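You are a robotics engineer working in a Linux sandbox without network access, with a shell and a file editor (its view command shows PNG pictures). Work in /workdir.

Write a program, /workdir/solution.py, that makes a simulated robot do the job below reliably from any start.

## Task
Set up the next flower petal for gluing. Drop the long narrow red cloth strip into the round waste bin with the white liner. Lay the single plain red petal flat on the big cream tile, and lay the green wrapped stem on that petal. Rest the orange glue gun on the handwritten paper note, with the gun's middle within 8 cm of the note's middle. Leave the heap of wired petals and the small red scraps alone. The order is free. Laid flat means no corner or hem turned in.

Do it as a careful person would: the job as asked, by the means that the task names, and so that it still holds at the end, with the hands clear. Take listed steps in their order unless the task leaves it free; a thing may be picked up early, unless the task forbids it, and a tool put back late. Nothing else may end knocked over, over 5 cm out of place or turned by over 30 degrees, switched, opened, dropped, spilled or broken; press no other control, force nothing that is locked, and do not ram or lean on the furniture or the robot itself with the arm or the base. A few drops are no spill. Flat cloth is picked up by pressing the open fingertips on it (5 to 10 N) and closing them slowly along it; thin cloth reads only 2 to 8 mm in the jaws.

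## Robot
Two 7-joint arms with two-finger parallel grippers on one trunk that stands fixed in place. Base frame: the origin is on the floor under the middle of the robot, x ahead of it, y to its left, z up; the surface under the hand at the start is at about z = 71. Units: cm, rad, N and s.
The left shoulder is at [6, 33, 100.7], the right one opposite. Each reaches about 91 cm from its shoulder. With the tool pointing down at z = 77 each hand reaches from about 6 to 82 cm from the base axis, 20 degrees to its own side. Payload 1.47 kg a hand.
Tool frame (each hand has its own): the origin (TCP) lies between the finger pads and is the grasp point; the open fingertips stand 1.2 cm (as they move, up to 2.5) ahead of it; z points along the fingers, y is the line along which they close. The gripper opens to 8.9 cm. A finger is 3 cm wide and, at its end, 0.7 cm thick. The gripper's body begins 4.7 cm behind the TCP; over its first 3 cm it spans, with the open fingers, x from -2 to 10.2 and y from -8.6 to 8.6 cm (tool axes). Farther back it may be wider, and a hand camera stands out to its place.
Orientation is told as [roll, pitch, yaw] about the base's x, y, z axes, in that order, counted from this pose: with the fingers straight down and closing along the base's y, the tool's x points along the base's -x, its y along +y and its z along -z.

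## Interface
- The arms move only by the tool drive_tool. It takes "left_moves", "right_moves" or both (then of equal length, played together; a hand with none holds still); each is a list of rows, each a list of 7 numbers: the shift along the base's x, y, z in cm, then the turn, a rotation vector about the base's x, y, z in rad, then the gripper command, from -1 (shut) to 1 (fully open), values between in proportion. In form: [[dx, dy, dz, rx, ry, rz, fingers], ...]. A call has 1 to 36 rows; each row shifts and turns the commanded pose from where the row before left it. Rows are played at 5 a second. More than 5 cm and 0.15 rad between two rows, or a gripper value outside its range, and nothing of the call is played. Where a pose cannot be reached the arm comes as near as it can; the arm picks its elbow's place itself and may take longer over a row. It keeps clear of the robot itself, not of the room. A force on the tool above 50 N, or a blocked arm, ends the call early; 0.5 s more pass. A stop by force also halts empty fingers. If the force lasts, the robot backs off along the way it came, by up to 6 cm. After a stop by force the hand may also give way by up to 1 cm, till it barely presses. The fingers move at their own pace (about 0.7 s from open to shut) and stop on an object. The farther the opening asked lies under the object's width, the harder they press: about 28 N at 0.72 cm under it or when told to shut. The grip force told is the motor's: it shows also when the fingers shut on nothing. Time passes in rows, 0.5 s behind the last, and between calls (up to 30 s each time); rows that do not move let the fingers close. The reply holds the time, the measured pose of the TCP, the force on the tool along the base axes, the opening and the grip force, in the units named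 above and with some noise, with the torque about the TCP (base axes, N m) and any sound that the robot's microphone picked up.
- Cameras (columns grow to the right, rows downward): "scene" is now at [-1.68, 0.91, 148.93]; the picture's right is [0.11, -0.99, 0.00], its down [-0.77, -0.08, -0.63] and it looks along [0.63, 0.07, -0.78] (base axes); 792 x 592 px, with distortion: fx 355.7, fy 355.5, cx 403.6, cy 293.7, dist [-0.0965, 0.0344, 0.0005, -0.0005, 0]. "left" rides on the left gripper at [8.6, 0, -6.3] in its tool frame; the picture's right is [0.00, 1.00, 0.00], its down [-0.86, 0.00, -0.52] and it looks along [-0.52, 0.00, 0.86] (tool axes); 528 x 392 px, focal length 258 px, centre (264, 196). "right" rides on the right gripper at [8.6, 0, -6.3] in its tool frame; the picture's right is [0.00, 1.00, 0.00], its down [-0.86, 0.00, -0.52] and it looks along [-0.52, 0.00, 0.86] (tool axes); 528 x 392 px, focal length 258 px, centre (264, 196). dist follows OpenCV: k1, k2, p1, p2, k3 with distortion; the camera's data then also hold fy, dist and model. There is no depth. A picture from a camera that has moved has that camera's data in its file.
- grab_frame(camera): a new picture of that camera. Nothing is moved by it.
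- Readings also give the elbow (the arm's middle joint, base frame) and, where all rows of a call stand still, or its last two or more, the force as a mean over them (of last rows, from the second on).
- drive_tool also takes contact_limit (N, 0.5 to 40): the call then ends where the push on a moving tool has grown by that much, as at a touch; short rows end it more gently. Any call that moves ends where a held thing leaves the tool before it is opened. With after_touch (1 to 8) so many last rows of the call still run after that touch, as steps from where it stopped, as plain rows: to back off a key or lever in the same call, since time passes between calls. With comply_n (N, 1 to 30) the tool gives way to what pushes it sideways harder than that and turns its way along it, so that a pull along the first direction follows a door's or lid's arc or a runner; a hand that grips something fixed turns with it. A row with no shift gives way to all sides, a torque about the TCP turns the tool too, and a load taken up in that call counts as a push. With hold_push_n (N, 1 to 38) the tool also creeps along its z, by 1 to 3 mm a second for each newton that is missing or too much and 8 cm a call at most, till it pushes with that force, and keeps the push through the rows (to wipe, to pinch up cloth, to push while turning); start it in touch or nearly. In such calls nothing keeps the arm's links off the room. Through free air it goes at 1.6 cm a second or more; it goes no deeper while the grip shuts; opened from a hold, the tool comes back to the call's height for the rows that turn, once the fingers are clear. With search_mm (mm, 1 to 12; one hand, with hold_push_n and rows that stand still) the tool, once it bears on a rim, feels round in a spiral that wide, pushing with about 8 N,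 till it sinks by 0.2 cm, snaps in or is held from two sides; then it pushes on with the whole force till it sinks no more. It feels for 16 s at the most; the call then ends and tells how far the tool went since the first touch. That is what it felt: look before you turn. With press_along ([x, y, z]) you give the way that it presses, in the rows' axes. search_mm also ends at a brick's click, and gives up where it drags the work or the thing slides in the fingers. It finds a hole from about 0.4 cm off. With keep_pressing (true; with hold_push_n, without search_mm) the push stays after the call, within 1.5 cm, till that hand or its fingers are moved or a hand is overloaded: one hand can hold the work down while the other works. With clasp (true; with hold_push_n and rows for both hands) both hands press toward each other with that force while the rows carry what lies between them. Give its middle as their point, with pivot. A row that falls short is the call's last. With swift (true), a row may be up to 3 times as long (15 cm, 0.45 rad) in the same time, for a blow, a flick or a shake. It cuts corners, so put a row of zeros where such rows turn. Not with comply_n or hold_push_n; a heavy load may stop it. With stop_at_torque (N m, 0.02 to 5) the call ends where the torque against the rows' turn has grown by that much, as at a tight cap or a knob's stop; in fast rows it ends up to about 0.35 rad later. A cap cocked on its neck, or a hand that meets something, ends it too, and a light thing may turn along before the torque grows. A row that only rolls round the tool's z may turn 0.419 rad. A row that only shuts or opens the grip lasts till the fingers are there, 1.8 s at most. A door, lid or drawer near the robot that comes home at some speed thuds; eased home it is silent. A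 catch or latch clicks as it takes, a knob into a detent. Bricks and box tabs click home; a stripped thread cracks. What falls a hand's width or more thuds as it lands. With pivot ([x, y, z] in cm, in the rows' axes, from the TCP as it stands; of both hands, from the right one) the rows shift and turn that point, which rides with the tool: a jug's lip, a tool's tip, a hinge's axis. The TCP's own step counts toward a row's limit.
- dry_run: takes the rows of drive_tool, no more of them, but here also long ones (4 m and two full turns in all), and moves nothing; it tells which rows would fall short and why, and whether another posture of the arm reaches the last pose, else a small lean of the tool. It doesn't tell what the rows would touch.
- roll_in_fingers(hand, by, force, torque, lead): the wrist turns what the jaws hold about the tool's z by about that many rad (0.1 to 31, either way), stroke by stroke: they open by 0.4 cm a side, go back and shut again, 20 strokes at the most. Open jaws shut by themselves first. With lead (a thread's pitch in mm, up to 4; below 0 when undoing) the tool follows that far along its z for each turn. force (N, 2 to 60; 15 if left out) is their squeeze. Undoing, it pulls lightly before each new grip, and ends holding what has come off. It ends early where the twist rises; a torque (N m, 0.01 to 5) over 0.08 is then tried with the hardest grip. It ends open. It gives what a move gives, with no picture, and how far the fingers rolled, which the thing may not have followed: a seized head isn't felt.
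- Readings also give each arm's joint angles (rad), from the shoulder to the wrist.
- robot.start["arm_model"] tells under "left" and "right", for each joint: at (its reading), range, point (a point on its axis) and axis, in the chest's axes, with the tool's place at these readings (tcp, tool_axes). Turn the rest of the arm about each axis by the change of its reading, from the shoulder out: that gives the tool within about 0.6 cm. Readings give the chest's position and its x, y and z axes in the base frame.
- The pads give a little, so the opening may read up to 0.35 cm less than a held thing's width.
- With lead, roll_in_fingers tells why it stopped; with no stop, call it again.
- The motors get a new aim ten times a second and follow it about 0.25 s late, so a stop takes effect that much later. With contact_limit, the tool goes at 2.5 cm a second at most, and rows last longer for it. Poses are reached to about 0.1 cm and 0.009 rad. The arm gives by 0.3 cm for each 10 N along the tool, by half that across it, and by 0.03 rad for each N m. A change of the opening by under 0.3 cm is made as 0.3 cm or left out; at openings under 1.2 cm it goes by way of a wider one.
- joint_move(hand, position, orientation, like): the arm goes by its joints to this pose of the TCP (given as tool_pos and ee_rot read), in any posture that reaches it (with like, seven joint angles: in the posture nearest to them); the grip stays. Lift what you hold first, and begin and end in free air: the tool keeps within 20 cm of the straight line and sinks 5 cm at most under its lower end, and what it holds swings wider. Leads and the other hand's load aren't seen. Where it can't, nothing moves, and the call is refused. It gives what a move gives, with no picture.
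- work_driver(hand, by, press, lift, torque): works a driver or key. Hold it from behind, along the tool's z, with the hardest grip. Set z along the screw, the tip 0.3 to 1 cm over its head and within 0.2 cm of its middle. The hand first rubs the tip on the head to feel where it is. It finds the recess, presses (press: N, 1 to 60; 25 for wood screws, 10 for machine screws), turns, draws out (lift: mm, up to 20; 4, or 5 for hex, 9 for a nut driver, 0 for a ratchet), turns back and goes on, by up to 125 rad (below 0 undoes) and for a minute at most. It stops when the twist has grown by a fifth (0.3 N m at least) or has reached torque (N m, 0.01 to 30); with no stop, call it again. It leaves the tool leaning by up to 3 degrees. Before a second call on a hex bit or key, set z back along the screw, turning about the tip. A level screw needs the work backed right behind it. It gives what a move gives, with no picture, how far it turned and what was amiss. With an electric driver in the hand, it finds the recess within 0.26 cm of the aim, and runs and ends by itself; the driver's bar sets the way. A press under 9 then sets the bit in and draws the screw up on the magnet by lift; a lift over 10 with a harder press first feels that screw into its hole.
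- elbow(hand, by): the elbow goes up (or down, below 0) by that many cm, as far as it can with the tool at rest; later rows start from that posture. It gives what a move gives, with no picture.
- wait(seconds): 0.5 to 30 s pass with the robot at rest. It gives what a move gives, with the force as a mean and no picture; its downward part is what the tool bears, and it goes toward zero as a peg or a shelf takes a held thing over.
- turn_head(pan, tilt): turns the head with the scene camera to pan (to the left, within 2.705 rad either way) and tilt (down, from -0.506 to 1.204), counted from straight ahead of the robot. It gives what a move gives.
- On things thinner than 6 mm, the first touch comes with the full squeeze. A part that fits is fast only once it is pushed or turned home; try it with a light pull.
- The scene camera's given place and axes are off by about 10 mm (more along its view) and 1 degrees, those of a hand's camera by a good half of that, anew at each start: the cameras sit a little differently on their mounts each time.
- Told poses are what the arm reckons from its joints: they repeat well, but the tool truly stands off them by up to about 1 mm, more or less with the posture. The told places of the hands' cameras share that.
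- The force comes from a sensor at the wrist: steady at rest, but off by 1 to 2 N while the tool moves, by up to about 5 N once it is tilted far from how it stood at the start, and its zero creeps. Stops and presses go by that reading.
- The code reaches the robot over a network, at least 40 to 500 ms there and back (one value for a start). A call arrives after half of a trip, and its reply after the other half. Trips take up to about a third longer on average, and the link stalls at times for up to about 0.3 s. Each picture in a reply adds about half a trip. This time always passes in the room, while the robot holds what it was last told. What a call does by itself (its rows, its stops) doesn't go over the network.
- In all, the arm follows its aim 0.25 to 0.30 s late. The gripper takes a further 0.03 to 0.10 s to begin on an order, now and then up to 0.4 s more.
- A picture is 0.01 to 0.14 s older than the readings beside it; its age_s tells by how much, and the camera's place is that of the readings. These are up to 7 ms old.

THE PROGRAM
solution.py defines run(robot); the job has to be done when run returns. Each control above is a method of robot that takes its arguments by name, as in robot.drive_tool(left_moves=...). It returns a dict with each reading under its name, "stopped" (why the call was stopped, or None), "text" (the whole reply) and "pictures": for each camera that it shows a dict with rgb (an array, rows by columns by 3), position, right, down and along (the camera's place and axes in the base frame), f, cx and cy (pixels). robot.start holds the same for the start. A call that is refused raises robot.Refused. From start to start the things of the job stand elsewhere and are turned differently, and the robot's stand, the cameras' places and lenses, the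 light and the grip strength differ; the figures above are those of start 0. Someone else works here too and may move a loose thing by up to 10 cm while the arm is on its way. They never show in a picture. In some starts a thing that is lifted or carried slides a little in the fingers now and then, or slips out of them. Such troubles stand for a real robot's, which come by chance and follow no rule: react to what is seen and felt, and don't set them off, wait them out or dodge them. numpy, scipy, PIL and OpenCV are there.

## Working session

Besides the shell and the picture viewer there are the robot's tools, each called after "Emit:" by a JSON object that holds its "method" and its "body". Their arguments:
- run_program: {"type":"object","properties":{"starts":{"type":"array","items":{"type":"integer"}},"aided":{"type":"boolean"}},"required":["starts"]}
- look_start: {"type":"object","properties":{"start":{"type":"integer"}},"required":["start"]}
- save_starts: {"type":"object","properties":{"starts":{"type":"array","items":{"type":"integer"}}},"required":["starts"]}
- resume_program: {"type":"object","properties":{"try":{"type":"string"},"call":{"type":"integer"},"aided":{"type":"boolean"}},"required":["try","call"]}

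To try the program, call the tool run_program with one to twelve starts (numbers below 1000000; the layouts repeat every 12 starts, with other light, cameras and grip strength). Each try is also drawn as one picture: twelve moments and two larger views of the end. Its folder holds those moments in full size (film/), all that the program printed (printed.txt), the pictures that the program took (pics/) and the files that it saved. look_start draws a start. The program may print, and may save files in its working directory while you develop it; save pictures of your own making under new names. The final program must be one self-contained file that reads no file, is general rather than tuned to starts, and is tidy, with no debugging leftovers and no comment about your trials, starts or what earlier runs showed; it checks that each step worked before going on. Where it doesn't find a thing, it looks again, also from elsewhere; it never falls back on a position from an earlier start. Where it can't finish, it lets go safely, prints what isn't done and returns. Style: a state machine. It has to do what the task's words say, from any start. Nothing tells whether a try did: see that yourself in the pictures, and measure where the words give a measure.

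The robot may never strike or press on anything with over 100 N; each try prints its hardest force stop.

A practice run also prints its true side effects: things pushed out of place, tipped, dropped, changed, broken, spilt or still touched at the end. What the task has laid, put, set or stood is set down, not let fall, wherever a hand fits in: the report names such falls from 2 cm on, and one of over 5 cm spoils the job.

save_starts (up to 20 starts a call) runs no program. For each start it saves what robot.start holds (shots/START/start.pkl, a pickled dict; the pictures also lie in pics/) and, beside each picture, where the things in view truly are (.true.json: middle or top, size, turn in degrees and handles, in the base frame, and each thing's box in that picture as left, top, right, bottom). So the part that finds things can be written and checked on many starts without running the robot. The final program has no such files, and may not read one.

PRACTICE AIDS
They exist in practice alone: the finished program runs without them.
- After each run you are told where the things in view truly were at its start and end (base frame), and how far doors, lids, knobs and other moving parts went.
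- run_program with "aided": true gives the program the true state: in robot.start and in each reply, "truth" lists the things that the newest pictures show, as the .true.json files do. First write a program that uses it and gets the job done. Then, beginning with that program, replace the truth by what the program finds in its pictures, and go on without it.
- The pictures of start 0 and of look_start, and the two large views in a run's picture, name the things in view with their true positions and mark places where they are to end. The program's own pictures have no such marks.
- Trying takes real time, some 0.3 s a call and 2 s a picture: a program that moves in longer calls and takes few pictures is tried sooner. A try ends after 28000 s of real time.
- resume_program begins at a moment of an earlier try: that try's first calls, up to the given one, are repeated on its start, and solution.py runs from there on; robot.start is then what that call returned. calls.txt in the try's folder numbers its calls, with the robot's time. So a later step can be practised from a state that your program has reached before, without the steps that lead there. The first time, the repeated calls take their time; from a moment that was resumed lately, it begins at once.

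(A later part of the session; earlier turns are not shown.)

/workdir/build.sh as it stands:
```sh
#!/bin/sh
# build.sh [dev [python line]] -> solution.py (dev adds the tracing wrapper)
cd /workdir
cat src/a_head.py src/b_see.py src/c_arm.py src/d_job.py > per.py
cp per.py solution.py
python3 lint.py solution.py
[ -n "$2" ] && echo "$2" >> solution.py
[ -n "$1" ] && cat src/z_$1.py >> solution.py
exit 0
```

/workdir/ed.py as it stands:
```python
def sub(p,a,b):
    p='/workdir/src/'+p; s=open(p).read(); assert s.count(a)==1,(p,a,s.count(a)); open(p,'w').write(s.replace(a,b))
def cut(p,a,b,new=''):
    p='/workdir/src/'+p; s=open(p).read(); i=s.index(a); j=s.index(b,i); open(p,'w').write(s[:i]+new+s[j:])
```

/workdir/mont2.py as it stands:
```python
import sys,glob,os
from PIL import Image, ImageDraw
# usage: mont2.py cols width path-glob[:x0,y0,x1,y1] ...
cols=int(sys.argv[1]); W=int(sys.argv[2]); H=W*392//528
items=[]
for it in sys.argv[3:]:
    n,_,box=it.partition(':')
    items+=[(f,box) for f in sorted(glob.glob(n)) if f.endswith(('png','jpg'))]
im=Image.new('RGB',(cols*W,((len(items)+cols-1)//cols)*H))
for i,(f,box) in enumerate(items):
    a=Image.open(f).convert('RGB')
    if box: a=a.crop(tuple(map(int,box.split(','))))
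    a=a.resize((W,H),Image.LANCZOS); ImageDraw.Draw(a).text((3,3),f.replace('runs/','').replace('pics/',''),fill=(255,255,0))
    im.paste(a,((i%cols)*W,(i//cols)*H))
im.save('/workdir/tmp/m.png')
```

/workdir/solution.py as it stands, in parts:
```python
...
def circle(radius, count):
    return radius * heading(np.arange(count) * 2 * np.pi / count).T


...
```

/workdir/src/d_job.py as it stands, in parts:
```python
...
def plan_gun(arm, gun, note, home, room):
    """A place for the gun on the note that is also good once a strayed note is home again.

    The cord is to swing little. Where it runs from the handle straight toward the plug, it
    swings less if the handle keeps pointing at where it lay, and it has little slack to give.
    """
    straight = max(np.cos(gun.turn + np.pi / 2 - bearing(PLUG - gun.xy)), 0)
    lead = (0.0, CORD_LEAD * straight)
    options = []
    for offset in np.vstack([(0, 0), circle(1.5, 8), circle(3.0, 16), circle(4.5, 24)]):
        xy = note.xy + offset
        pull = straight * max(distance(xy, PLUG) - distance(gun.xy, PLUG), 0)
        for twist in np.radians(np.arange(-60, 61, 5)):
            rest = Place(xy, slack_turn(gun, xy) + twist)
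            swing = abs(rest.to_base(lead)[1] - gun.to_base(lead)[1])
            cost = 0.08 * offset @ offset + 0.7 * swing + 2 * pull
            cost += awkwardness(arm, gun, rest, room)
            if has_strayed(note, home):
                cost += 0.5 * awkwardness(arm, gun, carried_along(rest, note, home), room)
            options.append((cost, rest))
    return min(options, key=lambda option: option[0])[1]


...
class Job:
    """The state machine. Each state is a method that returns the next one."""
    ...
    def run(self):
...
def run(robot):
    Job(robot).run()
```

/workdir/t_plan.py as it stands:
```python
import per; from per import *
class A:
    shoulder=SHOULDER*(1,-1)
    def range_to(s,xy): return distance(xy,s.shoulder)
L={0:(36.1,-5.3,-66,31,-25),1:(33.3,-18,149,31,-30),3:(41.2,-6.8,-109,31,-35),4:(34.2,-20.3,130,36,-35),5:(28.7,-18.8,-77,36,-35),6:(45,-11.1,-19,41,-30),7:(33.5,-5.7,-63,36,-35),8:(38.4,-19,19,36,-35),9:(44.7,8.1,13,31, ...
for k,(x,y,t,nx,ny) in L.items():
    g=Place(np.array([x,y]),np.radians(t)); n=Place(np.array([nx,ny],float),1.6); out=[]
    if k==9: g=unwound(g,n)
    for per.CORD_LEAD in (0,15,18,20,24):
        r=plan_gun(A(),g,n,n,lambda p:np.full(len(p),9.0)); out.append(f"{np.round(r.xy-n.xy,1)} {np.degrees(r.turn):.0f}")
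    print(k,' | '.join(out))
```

Emit:
{"method": "resume_program", "body": {"try": "047_start390252", "call": 120, "aided": true}}

```text
start 390252: the program ran to its end; ended at 290 s after 32 calls; force stops 0; side effects: none; picture: runs/049_start390252/film.png
truly, at the start (base frame, cm): cloth strip middle [69.1, 18.2, 72.9], its own corners [[77.2, 21.2, 72.9], [60.6, 16.8, 72.8], [61.0, 15.4, 72.7], [77.6, 19.7, 72.8]], 100% lying open; waste bin middle [61.2, -24.2, 61.8], turned -90.0 degrees; plain petal middle [30.9, 35.0, 71.2], its own corners [[24.2, 39.7, 71.0], [21.7, 32.0, 71.0], [35.8, 28.3, 71.0], [38.0, 39.8, 71.0]], 100% lying open; work tile top [73.8, 27.0, 72.7], turned -90.0 degrees; wrapped flower stem middle [35.2, 15.1, 72.0], turned 149.0 degrees; hot glue gun middle [36.1, -5.3, 72.3], turned -66.0 degrees; handwritten note middle [31.0, -25.0, 71.0], its own corners [[22.5, -15.5, 71.0], [24.4, -34.5, 71.0], [39.7, -35.6, 71.0], [37.7, -14.5, 71.0]], 100% lying open; glue gun switch middle [35.5, -0.9, 73.7], turned to 12.0 degrees (shut -12.0, open 12.0); glue gun trigger middle [34.5, -4.6, 72.3], turned to -0.0 degrees (shut 0.0, open 22.0); glue stick in the gun middle [26.5, 5.7, 72.3], slid to 0.0 (shut 0.0, open 9.0); cloth offcut middle [62.2, -4.2, 72.1], its own corners [[61.1, -5.8, 72.0], [63.4, -4.2, 72.1], [63.3, -2.7, 72.0], [61.0, -4.3, 72.0]], 100% lying open; cloth offcut middle [62.5, -2.1, 72.1], its own corners [[61.0, -2.9, 72.0], [63.8, -2.5, 72.1], [63.9, -1.2, 72.0], [61.1, -1.7, 72.0]], 100% lying open; glue gun cord middle [62.0, 5.4, 72.8]; cloth offcut middle [62.9, -10.9, 72.1], its own corners [[61.1, -11.7, 72.0], [64.6, -11.2, 72.0], [64.7, -10.1, 72.0], [61.2, -10.5, 72.0]],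 100% lying open; cloth offcut middle [64.3, -5.1, 72.1], its own corners [[63.1, -5.4, 72.1], [65.6, -6.5, 72.2], [65.5, -4.9, 72.2], [63.0, -3.7, 72.0]], 100% lying open; cloth offcut middle [64.3, -7.4, 72.1], its own corners [[63.6, -8.3, 72.0], [65.9, -7.5, 72.1], [65.0, -6.5, 72.1], [62.8, -7.4, 72.0]], 100% lying open
truly, at the end (base frame, cm): cloth strip middle [60.8, -24.8, 52.6], its own corners [[67.7, -26.8, 53.3], [57.3, -18.6, 53.4], [57.2, -18.5, 51.9], [67.7, -26.8, 51.8]], 45% lying open; waste bin middle [61.2, -24.2, 61.8], turned -90.0 degrees; plain petal middle [69.0, 31.4, 73.0], its own corners [[62.1, 35.7, 72.7], [60.0, 27.9, 72.7], [74.3, 25.0, 73.7], [75.8, 36.6, 73.0]], 100% lying open; work tile top [73.8, 27.0, 72.7], turned -90.0 degrees; wrapped flower stem middle [68.7, 30.4, 73.8], turned -178.0 degrees; hot glue gun middle [34.4, -22.9, 72.3], turned -63.0 degrees; handwritten note middle [31.0, -25.0, 71.0], its own corners [[22.4, -15.5, 71.0], [24.5, -34.6, 71.0], [39.8, -35.5, 71.0], [37.7, -14.5, 71.0]], 100% lying open; cloth offcut middle [74.6, -2.3, 72.0], its own corners [[73.3, -2.3, 72.0], [75.5, -3.7, 72.0], [75.8, -2.3, 72.0], [73.7, -0.9, 72.0]], 100% lying open; cloth offcut middle [73.5, -3.3, 72.1], its own corners [[73.6, -4.1, 72.2], [74.6, -2.6, 72.1], [73.4, -2.5, 72.1], [72.4, -4.0, 72.1]], 100% lying open; cloth offcut middle [75.4, -4.5, 72.0], its own corners [[74.4, -5.8, 72.0], [76.5, -4.6, 72.0], [76.4, -3.3, 72.0], [74.3, -4.5, 72.0]], 100% lying open; cloth offcut middle [73.3, -4.7, 72.1], its own corners [[72.3, -3.7, 72.0], [73.2, -6.4, 72.0], [74.3, -5.6, 72.1], [73.4, -2.9, 72.0]], 100% lying open; cloth offcut middle [72.6, -0.8, 72.1], its own corners [[71.6, -1.4, 72.1], [74.2, -1.2, 72.1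], [73.5, -0.2, 72.0], [70.9, -0.4, 72.0]], 100% lying open; cloth offcut middle [71.0, -2.7, 72.1], its own corners [[71.5, -3.9, 72.1], [71.9, -1.3, 72.0], [70.5, -1.6, 72.1], [70.1, -4.2, 72.0]], 100% lying open; cloth offcut middle [70.6, -5.2, 72.1], its own corners [[69.8, -6.0, 72.0], [71.9, -5.4, 72.0], [71.5, -4.4, 72.0], [69.3, -4.9, 72.0]], 100% lying open; cloth offcut middle [69.3, -1.0, 72.0], its own corners [[68.0, -1.8, 72.0], [70.9, -1.2, 72.0], [70.6, -0.2, 72.0], [67.7, -0.8, 72.0]], 100% lying open; cloth offcut middle [68.6, -3.4, 72.0], its own corners [[67.1, -3.9, 72.0], [70.1, -4.3, 72.0], [70.2, -2.9, 72.0], [67.2, -2.5, 72.0]], 100% lying open
truly, parts that move: glue gun switch turns from -12 (shut) to 12 (open) degrees: 12 at the start, 12 to 12 on the way, 12 at the end; glue gun trigger turns from 0 (shut) to 22 (open) degrees: -0 at the start, -0 to -0 on the way, -0 at the end; glue stick in the gun slides from 0 (shut) to 90 (open) mm: 0 at the start, 0 to 0 on the way, 0 at the end
20 scraps
```

Emit:
{"method": "resume_program", "body": {"try": "047_start973542", "call": 120, "aided": true}}

```text
start 973542: the program ran to its end; ended at 311 s after 32 calls; force stops 0; side effects: none; picture: runs/050_start973542/film.png
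truly, at the start (base frame, cm): cloth strip middle [79.1, 13.2, 72.9], its own corners [[87.2, 16.2, 72.9], [70.6, 11.8, 72.8], [71.0, 10.4, 72.7], [87.6, 14.7, 72.8]], 100% lying open; waste bin middle [71.2, -29.2, 61.8], turned -90.0 degrees; plain petal middle [40.9, 30.0, 71.2], its own corners [[34.2, 34.7, 71.0], [31.7, 27.0, 71.0], [45.8, 23.3, 71.0], [48.0, 34.8, 71.0]], 100% lying open; work tile top [83.8, 22.0, 72.7], turned -90.0 degrees; wrapped flower stem middle [38.3, 8.8, 72.0], turned -155.0 degrees; hot glue gun middle [45.0, -11.1, 72.3], turned -19.0 degrees; handwritten note middle [41.0, -30.0, 71.0], its own corners [[32.4, -20.5, 71.0], [34.4, -39.5, 71.0], [49.7, -40.6, 71.0], [47.7, -19.5, 71.0]], 100% lying open; glue gun switch middle [41.3, -8.6, 73.7], turned to 12.0 degrees (shut -12.0, open 12.0); glue gun trigger middle [43.4, -11.9, 72.3], turned to -0.0 degrees (shut 0.0, open 22.0); glue stick in the gun middle [30.3, -10.8, 72.3], slid to 0.0 (shut 0.0, open 9.0); stem wire middle [70.3, 43.2, 72.1], turned -4.0 degrees; stem wire middle [71.1, 42.9, 72.1], turned -4.0 degrees; stem wire middle [70.3, 43.8, 72.1], turned -5.0 degrees; stem wire middle [70.0, 44.1, 72.1], turned -5.0 degrees; stem wire middle [71.1, 43.5, 72.1], turned -4.0 degrees; stem wire middle [69.0, 45.6, 72.1], turned -7.0 degrees
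truly, at the end (base frame, cm): cloth strip middle [71.9, -28.0, 52.7], its own corners [[77.1, -33.0, 51.8], [64.5, -27.5, 51.8], [64.4, -27.9, 53.3], [77.2, -33.0, 53.3]], 45% lying open; waste bin middle [71.2, -29.2, 61.8], turned -90.0 degrees; plain petal middle [73.1, 31.0, 73.0], its own corners [[69.3, 23.8, 72.7], [77.2, 22.3, 72.8], [79.0, 36.8, 73.7], [67.4, 37.4, 73.2]], 100% lying open; work tile top [83.8, 22.0, 72.7], turned -90.0 degrees; wrapped flower stem middle [74.1, 30.9, 73.8], turned 98.0 degrees; hot glue gun middle [44.3, -27.1, 72.3], turned -9.0 degrees; handwritten note middle [41.0, -30.0, 71.0], its own corners [[32.5, -20.5, 71.0], [34.4, -39.5, 71.0], [49.7, -40.6, 71.0], [47.7, -19.5, 71.0]], 100% lying open; cloth offcut middle [84.0, -7.7, 72.0], its own corners [[82.7, -7.7, 72.0], [85.1, -8.9, 72.0], [85.2, -7.6, 72.0], [82.9, -6.4, 72.0]], 100% lying open; cloth offcut middle [82.6, -5.8, 72.1], its own corners [[81.6, -6.4, 72.1], [84.2, -6.2, 72.1], [83.5, -5.2, 72.0], [80.9, -5.4, 72.0]], 100% lying open; cloth offcut middle [83.0, -8.7, 72.1], its own corners [[83.1, -9.5, 72.1], [84.1, -8.0, 72.1], [82.8, -8.0, 72.1], [81.9, -9.5, 72.1]], 100% lying open; cloth offcut middle [85.0, -10.6, 72.0], its own corners [[84.6, -12.1, 72.0], [86.1, -10.2, 72.0], [85.5, -9.0, 72.0], [84.0, -10.9, 72.0]], 100% lying open; cloth offcut middle [82.9, -10.1, 72.0], its own corners [[81.8, -9.3, 72.0], [82.8, -11.9, 72.0], [83.9, -11.0, 72.0], [82.9, -8.4, 72.0]], 100% lying open; cloth offcut middle [81.0, -7.7, 72.0], its own corners [[81.4, -8.9, 72.0], [81.9, -6.4, 72.0], [80.5, -6.6, 72.0], [80.1, -9.1, 72.0]], 100% lying open; cloth offcut middle [80.6, -10.2, 72.1], its own corners [[79.8, -11.0, 72.0], [81.9, -10.4, 72.0], [81.5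, -9.4, 72.0], [79.3, -10.0, 72.0]], 100% lying open; cloth offcut middle [79.4, -5.5, 72.0], its own corners [[77.9, -6.1, 72.0], [80.9, -6.1, 72.0], [80.8, -5.0, 72.0], [77.8, -5.0, 72.0]], 100% lying open; cloth offcut middle [78.4, -7.9, 72.0], its own corners [[76.8, -8.2, 72.0], [79.7, -9.0, 72.0], [80.0, -7.6, 72.0], [77.1, -6.8, 72.0]], 100% lying open
truly, parts that move: glue gun switch turns from -12 (shut) to 12 (open) degrees: 12 at the start, 12 to 12 on the way, 12 at the end; glue gun trigger turns from 0 (shut) to 22 (open) degrees: -0 at the start, -0 to -0 on the way, -0 at the end; glue stick in the gun slides from 0 (shut) to 90 (open) mm: 0 at the start, 0 to 0 on the way, 0 at the end
20 scraps
```

Emit:
{"method": "resume_program", "body": {"try": "047_start386047", "call": 152, "aided": true}}

```text
start 386047: the program ran to its end; ended at 367 s after 32 calls; force stops 0; side effects: none; picture: runs/051_start386047/film.png
truly, at the start (base frame, cm): cloth strip middle [74.1, 8.2, 72.9], its own corners [[82.2, 11.2, 72.9], [65.6, 6.8, 72.8], [66.0, 5.4, 72.7], [82.6, 9.7, 72.8]], 100% lying open; waste bin middle [66.2, -34.2, 61.8], turned -90.0 degrees; plain petal middle [35.9, 25.0, 71.2], its own corners [[29.2, 29.7, 71.0], [26.7, 22.0, 71.0], [40.8, 18.3, 71.0], [43.0, 29.8, 71.0]], 100% lying open; work tile top [78.8, 17.0, 72.7], turned -90.0 degrees; wrapped flower stem middle [35.0, 9.0, 72.0], turned 0.0 degrees; hot glue gun middle [33.5, -5.7, 72.3], turned -63.0 degrees; handwritten note middle [36.0, -35.0, 71.0], its own corners [[27.4, -25.5, 71.0], [29.4, -44.5, 71.0], [44.7, -45.6, 71.0], [42.7, -24.5, 71.0]], 100% lying open; glue gun trigger middle [31.8, -5.1, 72.3], turned to -0.0 degrees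 (shut 0.0, open 22.0); glue gun switch middle [32.6, -1.3, 73.7], turned to 12.0 degrees (shut -12.0, open 12.0); glue gun cord middle [64.1, -2.9, 73.8]; cloth offcut middle [67.2, -14.2, 72.1], its own corners [[66.1, -15.8, 72.0], [68.4, -14.2, 72.1], [68.3, -12.7, 72.0], [66.0, -14.3, 72.0]], 100% lying open; cloth offcut middle [67.5, -12.1, 72.1], its own corners [[66.0, -12.9, 72.0], [68.8, -12.5, 72.1], [68.9, -11.2, 72.0], [66.1, -11.7, 72.0]], 100% lying open; cloth offcut middle [67.9, -20.9, 72.1], its own corners [[66.1, -21.7, 72.0], [69.6, -21.2, 72.0], [69.7, -20.1, 72.0], [66.2, -20.5, 72.0]], 100% lying open; cloth offcut middle [69.3, -17.4, 72.1], its own corners [[68.6, -18.3, 72.0], [70.9, -17.5, 72.1], [70.0, -16.5, 72.1], [67.8, -17.4, 72.0]], 100% lying open; cloth offcut middle [69.3, -15.1, 72.1], its own corners [[68.1, -15.4, 72.1], [70.6, -16.5, 72.2], [70.5, -14.9, 72.2], [68.0, -13.7, 72.0]], 100% lying open; cloth offcut middle [70.2, -13.0, 72.1], its own corners [[69.0, -14.3, 72.0], [71.7, -13.0, 72.0], [71.4, -11.7, 72.0], [68.7, -13.0, 72.0]], 100% lying open
truly, at the end (base frame, cm): cloth strip middle [65.8, -32.7, 53.4], its own corners [[72.5, -37.1, 52.9], [59.7, -30.6, 57.6], [60.5, -29.3, 57.8], [73.2, -35.8, 52.8]], 98% lying open; waste bin middle [66.2, -34.2, 61.8], turned -90.0 degrees; plain petal middle [72.9, 23.2, 72.8], its own corners [[65.8, 19.3, 72.7], [71.6, 13.7, 72.7], [81.1, 24.8, 72.7], [71.7, 31.7, 73.0]], 100% lying open; work tile top [78.8, 17.0, 72.7], turned -90.0 degrees; wrapped flower stem middle [73.8, 22.8, 73.8], turned 64.0 degrees; hot glue gun middle [40.3, -34.6, 72.3], turned 11.0 degrees; handwritten note middle [36.1, -35.0, 71.0], its own corners [[27.5, -25.5, 71.0], [29.5, -44.5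, 71.0], [44.8, -45.6, 71.0], [42.8, -24.5, 71.0]], 100% lying open; cloth offcut middle [79.6, -12.3, 72.0], its own corners [[78.3, -12.3, 72.0], [80.5, -13.7, 72.0], [80.8, -12.3, 72.0], [78.7, -10.9, 72.0]], 100% lying open; cloth offcut middle [78.5, -13.3, 72.1], its own corners [[78.6, -14.1, 72.2], [79.6, -12.6, 72.1], [78.4, -12.5, 72.1], [77.4, -14.0, 72.1]], 100% lying open; cloth offcut middle [77.6, -10.8, 72.1], its own corners [[76.6, -11.4, 72.1], [79.2, -11.2, 72.1], [78.5, -10.2, 72.0], [75.9, -10.4, 72.0]], 100% lying open; cloth offcut middle [80.4, -14.5, 72.0], its own corners [[79.4, -15.8, 72.0], [81.5, -14.6, 72.0], [81.4, -13.3, 72.0], [79.3, -14.5, 72.0]], 100% lying open; cloth offcut middle [78.3, -14.7, 72.1], its own corners [[77.3, -13.7, 72.0], [78.2, -16.4, 72.0], [79.3, -15.6, 72.1], [78.4, -12.9, 72.0]], 100% lying open; cloth offcut middle [76.0, -12.7, 72.1], its own corners [[76.4, -13.9, 72.1], [76.9, -11.3, 72.0], [75.5, -11.6, 72.0], [75.1, -14.1, 72.0]], 100% lying open; cloth offcut middle [75.6, -15.2, 72.1], its own corners [[74.8, -16.0, 72.0], [76.9, -15.4, 72.0], [76.5, -14.4, 72.0], [74.3, -15.0, 72.0]], 100% lying open; cloth offcut middle [74.4, -10.5, 72.0], its own corners [[72.9, -11.1, 72.0], [75.9, -11.1, 72.0], [75.8, -10.0, 72.0], [72.8, -10.0, 72.0]], 100% lying open; cloth offcut middle [73.4, -13.0, 72.0], its own corners [[71.8, -13.3, 72.0], [74.7, -14.1, 72.0], [75.0, -12.7, 72.0], [72.1, -11.9, 72.0]], 100% lying open
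truly, parts that move: glue gun trigger turns from 0 (shut) to 22 (open) degrees: -0 at the start, -0 to -0 on the way, -0 at the end; glue gun switch turns from -12 (shut) to 12 (open) degrees: 12 at the start, 12 to 12 on the way, 12 at the end; glue stick in the gun slides from 0 (shut) to 90 (open) mm: 0 at the start, 0 to 0 on the way, 0 at the end
20 scraps
```

Emit:
{"method": "resume_program", "body": {"try": "047_start471783", "call": 120, "aided": true}}

```text
start 471783: the program ran to its end; ended at 314 s after 32 calls; force stops 0; side effects: none; picture: runs/052_start471783/film.png
truly, at the start (base frame, cm): cloth strip middle [69.1, 8.3, 72.9], its own corners [[77.2, 11.2, 72.9], [60.6, 6.8, 72.8], [61.0, 5.4, 72.7], [77.6, 9.7, 72.8]], 100% lying open; waste bin middle [61.2, -34.2, 61.8], turned -90.0 degrees; plain petal middle [30.9, 25.0, 71.2], its own corners [[24.2, 29.7, 71.0], [21.7, 22.0, 71.0], [35.8, 18.3, 71.0], [38.0, 29.8, 71.0]], 100% lying open; work tile top [73.8, 17.0, 72.7], turned -90.0 degrees; wrapped flower stem middle [24.0, -12.1, 72.0], turned 64.0 degrees; hot glue gun middle [41.2, -6.8, 72.3], turned -109.0 degrees; handwritten note middle [31.0, -35.0, 71.0], its own corners [[22.5, -25.5, 71.0], [24.4, -44.5, 71.0], [39.7, -45.6, 71.0], [37.7, -24.5, 71.0]], 100% lying open; glue stick in the gun middle [41.6, 7.9, 72.4], slid to 0.0 (shut 0.0, open 9.0); glue gun switch middle [43.7, -3.1, 73.7], turned to 12.0 degrees (shut -12.0, open 12.0); glue gun trigger middle [40.5, -5.2, 72.4], turned to -0.0 degrees (shut 0.0, open 22.0); stem wire middle [60.3, 38.2, 72.1], turned -4.0 degrees; stem wire middle [61.1, 37.9, 72.1], turned -4.0 degrees; stem wire middle [60.3, 38.8, 72.1], turned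 -5.0 degrees; stem wire middle [60.0, 39.1, 72.1], turned -5.0 degrees; stem wire middle [61.1, 38.5, 72.1], turned -4.0 degrees; cloth offcut middle [62.2, -14.2, 72.1], its own corners [[61.1, -15.8, 72.0], [63.4, -14.2, 72.1], [63.3, -12.7, 72.0], [61.0, -14.3, 72.0]], 100% lying open
truly, at the end (base frame, cm): cloth strip middle [61.9, -32.6, 52.6], its own corners [[67.4, -37.4, 51.8], [54.4, -32.3, 51.8], [54.5, -32.7, 53.2], [67.4, -37.4, 53.3]], 49% lying open; waste bin middle [61.2, -34.2, 61.8], turned -90.0 degrees; plain petal middle [68.8, 22.1, 72.8], its own corners [[63.0, 27.8, 72.7], [59.3, 20.7, 72.7], [72.7, 14.7, 72.8], [76.6, 25.7, 73.1]], 100% lying open; work tile top [73.8, 17.0, 72.7], turned -90.0 degrees; wrapped flower stem middle [68.2, 20.8, 73.8], turned 170.0 degrees; hot glue gun middle [34.4, -33.2, 72.3], turned -66.0 degrees; handwritten note middle [31.0, -35.0, 71.0], its own corners [[22.5, -25.5, 71.0], [24.5, -44.5, 71.0], [39.7, -45.6, 71.0], [37.7, -24.5, 71.0]], 100% lying open; cloth offcut middle [74.3, -12.6, 72.0], its own corners [[73.0, -12.5, 72.0], [75.2, -13.9, 72.0], [75.5, -12.6, 72.0], [73.3, -11.2, 72.0]], 100% lying open; cloth offcut middle [73.7, -13.6, 72.1], its own corners [[74.2, -14.2, 72.1], [74.4, -12.4, 72.1], [73.2, -12.9, 72.2], [73.1, -14.7, 72.1]], 100% lying open; cloth offcut middle [72.4, -10.5, 72.1], its own corners [[71.4, -11.0, 72.0], [74.0, -11.1, 72.0], [73.4, -10.0, 72.1], [70.8, -9.8, 72.0]], 100% lying open; cloth offcut middle [71.0, -12.7, 72.1], its own corners [[71.4, -13.9, 72.1], [71.9, -11.3, 72.0], [70.5, -11.6, 72.0], [70.1, -14.1, 72.0]], 100% lying open; cloth offcut middle [75.4, -15.5, 72.0], its own corners [[75.0, -17.1, 72.0], [76.5, -15.2, 72.0], [75.9, -14.0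, 72.0], [74.4, -15.9, 72.0]], 100% lying open; cloth offcut middle [73.6, -15.8, 72.0], its own corners [[72.6, -14.9, 72.0], [73.5, -17.6, 72.0], [74.6, -16.7, 72.0], [73.6, -14.1, 72.0]], 100% lying open; cloth offcut middle [70.6, -15.2, 72.1], its own corners [[69.8, -15.9, 72.0], [71.9, -15.4, 72.0], [71.5, -14.4, 72.0], [69.3, -14.9, 72.0]], 100% lying open; cloth offcut middle [69.3, -10.5, 72.0], its own corners [[67.8, -11.1, 72.0], [70.8, -11.1, 72.0], [70.8, -10.0, 72.0], [67.8, -10.0, 72.0]], 100% lying open; cloth offcut middle [68.4, -12.9, 72.0], its own corners [[66.8, -13.2, 72.0], [69.7, -13.9, 72.0], [70.0, -12.6, 72.0], [67.1, -11.8, 72.0]], 100% lying open
truly, parts that move: glue stick in the gun slides from 0 (shut) to 90 (open) mm: 0 at the start, 0 to 0 on the way, 0 at the end; glue gun switch turns from -12 (shut) to 12 (open) degrees: 12 at the start, 12 to 12 on the way, 12 at the end; glue gun trigger turns from 0 (shut) to 22 (open) degrees: -0 at the start, -0 to -0 on the way, -0 at the end
20 scraps
```

```bash
cd /workdir && cp solution.py tmp/measure_scraps.py && cp tmp/v5.py solution.py && cat > cmp_scraps.py <<'E'
import json,glob,sys,numpy as np
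from scipy.optimize import linear_sum_assignment as lsa
def load(r): return np.array(json.load(open(glob.glob(f'runs/{r}*/**/scraps.json',recursive=True)[0])))
A=load('048')
def shape(c): return np.array([np.linalg.norm(c[i]-c[j]) for i in range(4) for j in range(i)])
for r in sys.argv[1:]:
    B=load(r)
    C=np.array([[10*np.abs(shape(a)-shape(b)).mean()+0.3*np.linalg.norm(a.mean(0)-b.mean(0)) for b in B] for a in A])
    out=[]
    for i,j in zip(*lsa(C)):
        a,b=A[i]-A[i].mean(0),B[j]-B[j].mean(0)
        ang=np.degrees(np.arctan2((a[:,0]*b[:,1]-a[:,1]*b[:,0]).sum(),(a*b).sum()))
        d=np.linalg.norm(A[i].mean(0)-B[j].mean(0))
        if d>.3 or abs(ang)>8: out.append(f"{d:.1f}cm {ang:.0f}deg (shape {np.abs(shape(a)-shape(b)).mean():.2f})")
    print(r,len(B),out)
E
python3 cmp_scraps.py 049 050 051 052
```

```text
049 20 ['1.6cm 20deg (shape 0.04)', '2.9cm 31deg (shape 0.05)', '0.5cm -17deg (shape 0.03)', '1.1cm 2deg (shape 0.03)', '2.3cm 37deg (shape 0.07)', '0.2cm -10deg (shape 0.05)', '0.6cm 8deg (shape 0.02)', '0.5cm 12deg (shape 0.05)']
050 20 ['0.7cm 3deg (shape 0.05)', '0.7cm 2deg (shape 0.05)', '1.1cm 22deg (shape 0.02)', '0.7cm 6deg (shape 0.07)']
051 20 ['0.5cm 20deg (shape 0.07)']
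052 20 ['1.2cm 2deg (shape 0.05)', '0.3cm 29deg (shape 0.03)', '0.4cm -8deg (shape 0.04)', '1.0cm 22deg (shape 0.02)', '0.4cm 1deg (shape 0.06)']
```

```bash
cd /workdir
python3 - <<'E'
from ed import sub
sub('d_job.py','circle(3.0, 16), circle(4.5, 24)]):','circle(3.0, 16), circle(4.5, 24), circle(5.6, 32)]):')
E
./build.sh; python3 t_plan.py | cut -d'|' -f1,4; grep -n "turn_head" runs/047_start390252/calls.txt runs/047_start471783/calls.txt runs/046_start409503/calls.txt | tail -20
cat > xs.sh <<'E'
#!/bin/sh
# gun step only, then measure the scraps (aided resume)
cd /workdir; ./build.sh >/dev/null
[ -n "$1" ] && echo "$1" >> solution.py
sed -n '/^def run(robot):$/,$p' tmp/measure_scraps.py | tail -n +5 | sed 's/^    job = Job(robot)$/    job = Job(robot); job.done |= {"strip", "petal", "stem"}; job.run()/' >> solution.py
E
chmod +x xs.sh; ./xs.sh; tail -32 solution.py | head -14
```

```text
unused local contour in __init__
unused globals []
unused methods []
long lines [688]
0 [5.2 2.1] -58 | [5.2 2.1] -53 
1 [0.  4.5] 154 | [0.  4.5] 154 
3 [4. 4.] -92 | [4.7 3.1] -61 
4 [0.  4.5] 138 | [0.  4.5] 138 
5 [0.  4.5] -67 | [1.2 4.3] -52 
6 [4. 4.] -7 | [4. 4.] -7 
7 [4. 4.] -43 | [4. 4.] -43 
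8 [2.2 3.9] 28 | [2.2 3.9] 28 
9 [0.  4.5] 105 | [0.  4.5] 105 
10 [2.1 5.2] 100 | [2.1 5.2] 100 
runs/047_start390252/calls.txt:3:3 5.7 s turn_head
runs/047_start390252/calls.txt:29:29 73.2 s turn_head
runs/047_start390252/calls.txt:68:68 156.2 s turn_head
runs/047_start390252/calls.txt:91:91 205.8 s turn_head
runs/047_start390252/calls.txt:119:119 264.4 s turn_head
runs/047_start471783/calls.txt:3:3 5.2 s turn_head
runs/047_start471783/calls.txt:29:29 72.9 s turn_head
runs/047_start471783/calls.txt:68:68 161.1 s turn_head
runs/047_start471783/calls.txt:91:91 222.7 s turn_head
runs/047_start471783/calls.txt:119:119 287.4 s turn_head
runs/046_start409503/calls.txt:3:3 5.4 s turn_head
runs/046_start409503/calls.txt:29:29 72.5 s turn_head
runs/046_start409503/calls.txt:68:68 156.7 s turn_head
runs/046_start409503/calls.txt:91:91 218.2 s turn_head
runs/046_start409503/calls.txt:119:119 284.5 s turn_head
            raise Setback("the glue stick is too near the robot")
        if has_strayed(note, self.note_home, 3.5, 0.35):
            raise Setback("the note has been dragged out of place")
        self.done.add("gun")
        return self.survey


def run(robot):
    Job(robot).run()
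def run(robot):
    import json
    job = Job(robot); job.done |= {"strip", "petal", "stem"}; job.run()
    arm = job.right
    robot.turn_head(pan=0.0, tilt=0.95)
```

Emit:
{"method": "resume_program", "body": {"try": "047_start390252", "call": 92, "aided": true}}

```text
start 390252: the program ran to its end; ended at 302 s after 64 calls; force stops 0; side effects: none; picture: runs/053_start390252/film.png
truly, at the start (base frame, cm): cloth strip middle [69.1, 18.2, 72.9], its own corners [[77.2, 21.2, 72.9], [60.6, 16.8, 72.8], [61.0, 15.4, 72.7], [77.6, 19.7, 72.8]], 100% lying open; waste bin middle [61.2, -24.2, 61.8], turned -90.0 degrees; plain petal middle [30.9, 35.0, 71.2], its own corners [[24.2, 39.7, 71.0], [21.7, 32.0, 71.0], [35.8, 28.3, 71.0], [38.0, 39.8, 71.0]], 100% lying open; work tile top [73.8, 27.0, 72.7], turned -90.0 degrees; wrapped flower stem middle [35.2, 15.1, 72.0], turned 149.0 degrees; hot glue gun middle [36.1, -5.3, 72.3], turned -66.0 degrees; handwritten note middle [31.0, -25.0, 71.0], its own corners [[22.5, -15.5, 71.0], [24.4, -34.5, 71.0], [39.7, -35.6, 71.0], [37.7, -14.5, 71.0]], 100% lying open; glue gun switch middle [35.5, -0.9, 73.7], turned to 12.0 degrees (shut -12.0, open 12.0); glue gun trigger middle [34.5, -4.6, 72.3], turned to -0.0 degrees (shut 0.0, open 22.0); glue stick in the gun middle [26.5, 5.7, 72.3], slid to 0.0 (shut 0.0, open 9.0); cloth offcut middle [62.2, -4.2, 72.1], its own corners [[61.1, -5.8, 72.0], [63.4, -4.2, 72.1], [63.3, -2.7, 72.0], [61.0, -4.3, 72.0]], 100% lying open; cloth offcut middle [62.5, -2.1, 72.1], its own corners [[61.0, -2.9, 72.0], [63.8, -2.5, 72.1], [63.9, -1.2, 72.0], [61.1, -1.7, 72.0]], 100% lying open; glue gun cord middle [62.0, 5.4, 72.8]; cloth offcut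 middle [62.9, -10.9, 72.1], its own corners [[61.1, -11.7, 72.0], [64.6, -11.2, 72.0], [64.7, -10.1, 72.0], [61.2, -10.5, 72.0]], 100% lying open; cloth offcut middle [64.3, -5.1, 72.1], its own corners [[63.1, -5.4, 72.1], [65.6, -6.5, 72.2], [65.5, -4.9, 72.2], [63.0, -3.7, 72.0]], 100% lying open; cloth offcut middle [64.3, -7.4, 72.1], its own corners [[63.6, -8.3, 72.0], [65.9, -7.5, 72.1], [65.0, -6.5, 72.1], [62.8, -7.4, 72.0]], 100% lying open
truly, at the end (base frame, cm): cloth strip middle [60.8, -24.8, 52.6], its own corners [[67.7, -26.8, 53.3], [57.3, -18.6, 53.4], [57.2, -18.5, 51.9], [67.7, -26.8, 51.8]], 45% lying open; waste bin middle [61.2, -24.2, 61.8], turned -90.0 degrees; plain petal middle [69.0, 31.4, 73.0], its own corners [[62.1, 35.7, 72.7], [60.0, 27.9, 72.7], [74.3, 25.0, 73.7], [75.8, 36.6, 73.0]], 100% lying open; work tile top [73.8, 27.0, 72.7], turned -90.0 degrees; wrapped flower stem middle [68.7, 30.4, 73.8], turned -178.0 degrees; hot glue gun middle [35.5, -23.1, 72.3], turned -59.0 degrees; handwritten note middle [31.0, -25.0, 71.0], its own corners [[22.5, -15.5, 71.0], [24.5, -34.5, 71.0], [39.7, -35.6, 71.0], [37.7, -14.5, 71.0]], 100% lying open; cloth offcut middle [74.6, -2.3, 72.0], its own corners [[73.3, -2.3, 72.0], [75.5, -3.7, 72.0], [75.8, -2.3, 72.0], [73.7, -0.9, 72.0]], 100% lying open; cloth offcut middle [73.5, -3.3, 72.1], its own corners [[73.6, -4.1, 72.2], [74.6, -2.6, 72.1], [73.4, -2.5, 72.1], [72.4, -4.0, 72.1]], 100% lying open; cloth offcut middle [75.4, -4.5, 72.0], its own corners [[74.4, -5.8, 72.0], [76.5, -4.6, 72.0], [76.4, -3.3, 72.0], [74.3, -4.5, 72.0]], 100% lying open; cloth offcut middle [73.3, -4.7, 72.1], its own corners [[72.3, -3.7, 72.0], [73.2, -6.4, 72.0], [74.3, -5.6, 72.1], [73.4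, -2.9, 72.0]], 100% lying open; cloth offcut middle [72.6, -0.8, 72.1], its own corners [[71.6, -1.4, 72.1], [74.2, -1.2, 72.1], [73.5, -0.2, 72.0], [70.9, -0.4, 72.0]], 100% lying open; cloth offcut middle [71.0, -2.7, 72.1], its own corners [[71.4, -3.9, 72.1], [71.9, -1.3, 72.0], [70.5, -1.6, 72.0], [70.1, -4.1, 72.0]], 100% lying open; cloth offcut middle [70.6, -5.2, 72.1], its own corners [[69.8, -6.0, 72.0], [71.9, -5.4, 72.0], [71.5, -4.4, 72.0], [69.3, -4.9, 72.0]], 100% lying open; cloth offcut middle [69.4, -0.5, 72.0], its own corners [[67.9, -1.1, 72.0], [70.9, -1.1, 72.0], [70.8, 0.0, 72.0], [67.8, 0.0, 72.0]], 100% lying open; cloth offcut middle [68.6, -3.1, 72.0], its own corners [[67.0, -3.4, 72.0], [69.9, -4.2, 72.0], [70.2, -2.8, 72.0], [67.3, -2.0, 72.0]], 100% lying open
truly, parts that move: glue gun switch turns from -12 (shut) to 12 (open) degrees: 12 at the start, 12 to 12 on the way, 12 at the end; glue gun trigger turns from 0 (shut) to 22 (open) degrees: -0 at the start, -0 to -0 on the way, -0 at the end; glue stick in the gun slides from 0 (shut) to 90 (open) mm: 0 at the start, 0 to 0 on the way, 0 at the end
Done: drop the strip into the bin
Done: lay the petal flat on the tile
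Done: lay the stem on the petal
Done: rest the glue gun on the note
20 scraps
```

Emit:
{"method": "resume_program", "body": {"try": "047_start471783", "call": 92, "aided": true}}

```text
start 471783: the program ran to its end; ended at 319 s after 64 calls; force stops 0; side effects: none; picture: runs/054_start471783/film.png
truly, at the start (base frame, cm): cloth strip middle [69.1, 8.3, 72.9], its own corners [[77.2, 11.2, 72.9], [60.6, 6.8, 72.8], [61.0, 5.4, 72.7], [77.6, 9.7, 72.8]], 100% lying open; waste bin middle [61.2, -34.2, 61.8], turned -90.0 degrees; plain petal middle [30.9, 25.0, 71.2], its own corners [[24.2, 29.7, 71.0], [21.7, 22.0, 71.0], [35.8, 18.3, 71.0], [38.0, 29.8, 71.0]], 100% lying open; work tile top [73.8, 17.0, 72.7], turned -90.0 degrees; wrapped flower stem middle [24.0, -12.1, 72.0], turned 64.0 degrees; hot glue gun middle [41.2, -6.8, 72.3], turned -109.0 degrees; handwritten note middle [31.0, -35.0, 71.0], its own corners [[22.5, -25.5, 71.0], [24.4, -44.5, 71.0], [39.7, -45.6, 71.0], [37.7, -24.5, 71.0]], 100% lying open; glue stick in the gun middle [41.6, 7.9, 72.4], slid to 0.0 (shut 0.0, open 9.0); glue gun switch middle [43.7, -3.1, 73.7], turned to 12.0 degrees (shut -12.0, open 12.0); glue gun trigger middle [40.5, -5.2, 72.4], turned to -0.0 degrees (shut 0.0, open 22.0); stem wire middle [60.3, 38.2, 72.1], turned -4.0 degrees; stem wire middle [61.1, 37.9, 72.1], turned -4.0 degrees; stem wire middle [60.3, 38.8, 72.1], turned -5.0 degrees; stem wire middle [60.0, 39.1, 72.1], turned -5.0 degrees; stem wire middle [61.1, 38.5, 72.1], turned -4.0 degrees; cloth offcut middle [62.2, -14.2, 72.1], its own corners [[61.1, -15.8, 72.0], [63.4, -14.2, 72.1], [63.3, -12.7, 72.0], [61.0, -14.3, 72.0]], 100% lying open
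truly, at the end (base frame, cm): cloth strip middle [61.9, -32.6, 52.6], its own corners [[67.4, -37.4, 51.8], [54.4, -32.3, 51.8], [54.5, -32.7, 53.2], [67.4, -37.4, 53.3]], 50% lying open; waste bin middle [61.2, -34.2, 61.8], turned -90.0 degrees; plain petal middle [68.8, 22.1, 72.8], its own corners [[63.0, 27.8, 72.7], [59.3, 20.7, 72.7], [72.7, 14.7, 72.8], [76.6, 25.7, 73.1]], 100% lying open; work tile top [73.8, 17.0, 72.7], turned -90.0 degrees; wrapped flower stem middle [68.2, 20.8, 73.8], turned 170.0 degrees; hot glue gun middle [35.6, -32.4, 72.3], turned -60.0 degrees; handwritten note middle [31.0, -35.0, 71.0], its own corners [[22.5, -25.5, 71.0], [24.4, -44.5, 71.0], [39.7, -45.6, 71.0], [37.7, -24.5, 71.0]], 100% lying open; cloth offcut middle [74.3, -12.5, 72.0], its own corners [[73.1, -12.6, 72.0], [75.5, -13.6, 72.0], [75.5, -12.3, 72.0], [73.1, -11.3, 72.0]], 100% lying open; cloth offcut middle [73.8, -13.9, 72.1], its own corners [[74.3, -14.6, 72.1], [74.6, -12.8, 72.1], [73.4, -13.2, 72.2], [73.1, -15.0, 72.1]], 100% lying open; cloth offcut middle [72.7, -10.7, 72.1], its own corners [[71.8, -11.4, 72.1], [74.3, -11.0, 72.0], [73.6, -10.0, 72.0], [71.0, -10.4, 72.0]], 100% lying open; cloth offcut middle [71.0, -12.8, 72.1], its own corners [[71.4, -13.9, 72.1], [71.9, -11.4, 72.0], [70.6, -11.6, 72.0], [70.1, -14.1, 72.0]], 100% lying open; cloth offcut middle [75.4, -15.3, 72.0], its own corners [[74.6, -16.7, 72.0], [76.5, -15.2, 72.0], [76.2, -13.9, 72.0], [74.3, -15.4, 72.0]], 100% lying open; cloth offcut middle [73.5, -15.7, 72.0], its own corners [[72.5, -14.8, 72.0], [73.4, -17.5, 72.0], [74.5, -16.7, 72.0], [73.6, -14.0, 72.0]], 100% lying open; cloth offcut middle [70.6, -15.2, 72.1], its own corners [[69.8, -15.9, 72.0], [71.9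, -15.4, 72.0], [71.5, -14.4, 72.0], [69.3, -14.9, 72.0]], 100% lying open; cloth offcut middle [69.3, -10.5, 72.0], its own corners [[67.8, -11.1, 72.0], [70.8, -11.1, 72.0], [70.8, -10.0, 72.0], [67.8, -10.0, 72.0]], 100% lying open; cloth offcut middle [68.4, -12.9, 72.0], its own corners [[66.8, -13.2, 72.0], [69.7, -13.9, 72.0], [70.0, -12.6, 72.0], [67.1, -11.8, 72.0]], 100% lying open
truly, parts that move: glue stick in the gun slides from 0 (shut) to 90 (open) mm: 0 at the start, 0 to 0 on the way, 0 at the end; glue gun switch turns from -12 (shut) to 12 (open) degrees: 12 at the start, 12 to 12 on the way, 12 at the end; glue gun trigger turns from 0 (shut) to 22 (open) degrees: -0 at the start, -0 to -0 on the way, -0 at the end
Done: drop the strip into the bin
Done: lay the petal flat on the tile
Done: lay the stem on the petal
Done: rest the glue gun on the note
20 scraps
```

```bash
cd /workdir && python3 cmp_scraps.py 053 054
```

```text
053 20 ['1.4cm 15deg (shape 0.03)', '1.9cm 24deg (shape 0.04)', '0.8cm -18deg (shape 0.03)', '1.6cm 27deg (shape 0.03)']
054 20 ['1.1cm -0deg (shape 0.00)', '0.7cm 24deg (shape 0.05)', '0.8cm 9deg (shape 0.02)', '0.3cm 11deg (shape 0.08)']
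```

```bash
cd /workdir; ./xs.sh 'plan_gun = lambda arm, gun, note, home, room: Place(note.xy + (4.2, 3.8), np.radians(-56))'
```

```text
(no output)
```

Emit:
{"method": "resume_program", "body": {"try": "047_start390252", "call": 92, "aided": true}}

```text
start 390252: the program ran to its end; ended at 309 s after 73 calls; force stops 0; side effects: none; picture: runs/055_start390252/film.png
truly, at the start (base frame, cm): cloth strip middle [69.1, 18.2, 72.9], its own corners [[77.2, 21.2, 72.9], [60.6, 16.8, 72.8], [61.0, 15.4, 72.7], [77.6, 19.7, 72.8]], 100% lying open; waste bin middle [61.2, -24.2, 61.8], turned -90.0 degrees; plain petal middle [30.9, 35.0, 71.2], its own corners [[24.2, 39.7, 71.0], [21.7, 32.0, 71.0], [35.8, 28.3, 71.0], [38.0, 39.8, 71.0]], 100% lying open; work tile top [73.8, 27.0, 72.7], turned -90.0 degrees; wrapped flower stem middle [35.2, 15.1, 72.0], turned 149.0 degrees; hot glue gun middle [36.1, -5.3, 72.3], turned -66.0 degrees; handwritten note middle [31.0, -25.0, 71.0], its own corners [[22.5, -15.5, 71.0], [24.4, -34.5, 71.0], [39.7, -35.6, 71.0], [37.7, -14.5, 71.0]], 100% lying open; glue gun switch middle [35.5, -0.9, 73.7], turned to 12.0 degrees (shut -12.0, open 12.0); glue gun trigger middle [34.5, -4.6, 72.3], turned to -0.0 degrees (shut 0.0, open 22.0); glue stick in the gun middle [26.5, 5.7, 72.3], slid to 0.0 (shut 0.0, open 9.0); cloth offcut middle [62.2, -4.2, 72.1], its own corners [[61.1, -5.8, 72.0], [63.4, -4.2, 72.1], [63.3, -2.7, 72.0], [61.0, -4.3, 72.0]], 100% lying open; cloth offcut middle [62.5, -2.1, 72.1], its own corners [[61.0, -2.9, 72.0], [63.8, -2.5, 72.1], [63.9, -1.2, 72.0], [61.1, -1.7, 72.0]], 100% lying open; glue gun cord middle [62.0, 5.4, 72.8]; cloth offcut middle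 [62.9, -10.9, 72.1], its own corners [[61.1, -11.7, 72.0], [64.6, -11.2, 72.0], [64.7, -10.1, 72.0], [61.2, -10.5, 72.0]], 100% lying open; cloth offcut middle [64.3, -5.1, 72.1], its own corners [[63.1, -5.4, 72.1], [65.6, -6.5, 72.2], [65.5, -4.9, 72.2], [63.0, -3.7, 72.0]], 100% lying open; cloth offcut middle [64.3, -7.4, 72.1], its own corners [[63.6, -8.3, 72.0], [65.9, -7.5, 72.1], [65.0, -6.5, 72.1], [62.8, -7.4, 72.0]], 100% lying open
truly, at the end (base frame, cm): waste bin middle [61.2, -24.2, 61.8], turned -90.0 degrees; plain petal middle [69.0, 31.4, 73.0], its own corners [[62.1, 35.7, 72.7], [60.0, 27.9, 72.7], [74.3, 25.0, 73.7], [75.8, 36.6, 73.0]], 100% lying open; work tile top [73.8, 27.0, 72.7], turned -90.0 degrees; wrapped flower stem middle [68.7, 30.4, 73.8], turned -178.0 degrees; hot glue gun middle [34.6, -21.6, 72.3], turned -59.0 degrees; handwritten note middle [31.0, -25.0, 71.0], its own corners [[22.4, -15.5, 71.0], [24.4, -34.5, 71.0], [39.7, -35.6, 71.0], [37.7, -14.5, 71.0]], 100% lying open; cloth offcut middle [74.6, -2.3, 72.0], its own corners [[73.3, -2.3, 72.0], [75.5, -3.7, 72.0], [75.8, -2.3, 72.0], [73.7, -0.9, 72.0]], 100% lying open; cloth offcut middle [73.5, -3.3, 72.1], its own corners [[73.6, -4.1, 72.2], [74.6, -2.6, 72.1], [73.4, -2.5, 72.1], [72.4, -4.0, 72.1]], 100% lying open; cloth offcut middle [75.4, -4.5, 72.0], its own corners [[74.4, -5.8, 72.0], [76.5, -4.6, 72.0], [76.4, -3.3, 72.0], [74.3, -4.5, 72.0]], 100% lying open; cloth offcut middle [73.3, -4.7, 72.1], its own corners [[72.3, -3.7, 72.0], [73.2, -6.4, 72.0], [74.3, -5.6, 72.1], [73.4, -2.9, 72.0]], 100% lying open; cloth offcut middle [72.6, -0.8, 72.1], its own corners [[71.6, -1.4, 72.1], [74.2, -1.2, 72.1], [73.5, -0.2, 72.0], [70.9, -0.4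, 72.0]], 100% lying open; cloth offcut middle [71.0, -2.7, 72.1], its own corners [[71.4, -3.9, 72.1], [71.9, -1.3, 72.0], [70.5, -1.6, 72.0], [70.1, -4.1, 72.0]], 100% lying open; cloth offcut middle [70.6, -5.2, 72.1], its own corners [[69.8, -6.0, 72.0], [71.9, -5.4, 72.0], [71.5, -4.4, 72.0], [69.3, -4.9, 72.0]], 100% lying open; cloth offcut middle [69.4, -0.5, 72.0], its own corners [[67.9, -1.1, 72.0], [70.9, -1.1, 72.0], [70.8, 0.0, 72.0], [67.8, 0.0, 72.0]], 100% lying open; cloth offcut middle [68.5, -2.9, 72.0], its own corners [[66.8, -3.2, 72.0], [69.7, -4.0, 72.0], [70.1, -2.7, 72.0], [67.2, -1.8, 72.0]], 100% lying open; cloth offcut middle [67.7, -4.0, 72.1], its own corners [[67.3, -5.0, 72.1], [69.3, -3.6, 72.1], [68.0, -3.0, 72.1], [66.1, -4.5, 72.1]], 100% lying open
truly, parts that move: glue gun switch turns from -12 (shut) to 12 (open) degrees: 12 at the start, 12 to 12 on the way, 12 at the end; glue gun trigger turns from 0 (shut) to 22 (open) degrees: -0 at the start, -0 to -0 on the way, -0 at the end; glue stick in the gun slides from 0 (shut) to 90 (open) mm: 0 at the start, 0 to 0 on the way, 0 at the end
Setback in take_gun: the gun is not where it was
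Done: drop the strip into the bin
Done: lay the petal flat on the tile
Done: lay the stem on the petal
Done: rest the glue gun on the note
20 scraps
```

```bash
cd /workdir && python3 cmp_scraps.py 055
```

```text
055 20 ['1.3cm 21deg (shape 0.03)', '1.6cm 24deg (shape 0.07)', '0.0cm 9deg (shape 0.03)', '0.9cm 26deg (shape 0.03)', '1.1cm 32deg (shape 0.05)']
```

```bash
cd /workdir && ls runs/055_start390252/pics/*.png | head -14; sed -n 1,24p runs/055_start390252/calls.txt | tr '\n' ';'; ls runs/053_start390252/pics/*.png | head -10
```

```text
runs/055_start390252/pics/118_scene.png
runs/055_start390252/pics/122_scene.png
runs/055_start390252/pics/124_right.png
runs/055_start390252/pics/127_right.png
runs/055_start390252/pics/129_right.png
runs/055_start390252/pics/132_scene.png
runs/055_start390252/pics/134_right.png
runs/055_start390252/pics/136_right.png
runs/055_start390252/pics/139_right.png
runs/055_start390252/pics/142_right.png
runs/055_start390252/pics/145_right.png
runs/055_start390252/pics/160_right.png
runs/055_start390252/pics/164_scene.png
runs/055_start390252/pics/166_scene.png
1 2.0 s joint_move;2 4.4 s joint_move;3 5.7 s turn_head;4 5.7 s grab_frame;5 17.9 s drive_tool;6 18.0 s grab_frame;7 20.3 s drive_tool;8 20.4 s grab_frame;9 25.0 s drive_tool;10 26.6 s drive_tool;11 26.7 s grab_frame;12 30.8 s drive_tool;13 30.8 s grab_frame;14 32.9 s drive_tool;15 32.9 s grab_frame;16 35.3 s drive_tool;17 38.4 s drive_tool;18 40.1 s drive_tool;19 48.7 s drive_tool;20 51.2 s drive_tool;21 55.0 s drive_tool;22 58.2 s drive_tool;23 60.5 s drive_tool;24 62.7 s drive_tool;runs/053_start390252/pics/117_scene.png
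runs/053_start390252/pics/121_scene.png
runs/053_start390252/pics/124_right.png
runs/053_start390252/pics/126_right.png
runs/053_start390252/pics/128_right.png
runs/053_start390252/pics/132_right.png
runs/053_start390252/pics/135_right.png
runs/053_start390252/pics/150_right.png
runs/053_start390252/pics/154_scene.png
runs/053_start390252/pics/156_scene.png
```

```bash
cd /workdir && P=runs/055_start390252/pics; python3 mont2.py 3 450 $P/124_right.png $P/127_right.png $P/129_right.png $P/136_right.png $P/139_right.png $P/142_right.png; grep -n "def find_gun" -A22 src/b_see.py
```

```text
176:def find_gun(view):
177-    return GUN.fit(view, ndimage.binary_fill_holes(view.closed(view.orange, 0.3)), 0.55)
178-
179-
180-def find_stem(view):
181-    return STEM.fit(view, view.green, 0.52, unknown=view.cord() & ~view.green)
182-
183-
184-def find_tile(view):
185-    return TILE.fit(view, view.pale, 0.5, unknown=view.red | view.green)
186-
187-
188-def find_bin(view):
189-    """The bin: a pale disc that, unlike the note, has no corners."""
190-    return LINER.fit(view, view.closed(view.opened(view.pale, 0.15), 1.2), 0.6)
191-
192-
193-def find_note(view):
194-    paper = view.opened(view.closed(view.pale, 0.4), 0.7)
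195-    return NOTE.fit(view, paper, 0.58, unknown=view.grown(view.orange, 0.8))
196-
197-
198-def find_petal(view, ignored):
```

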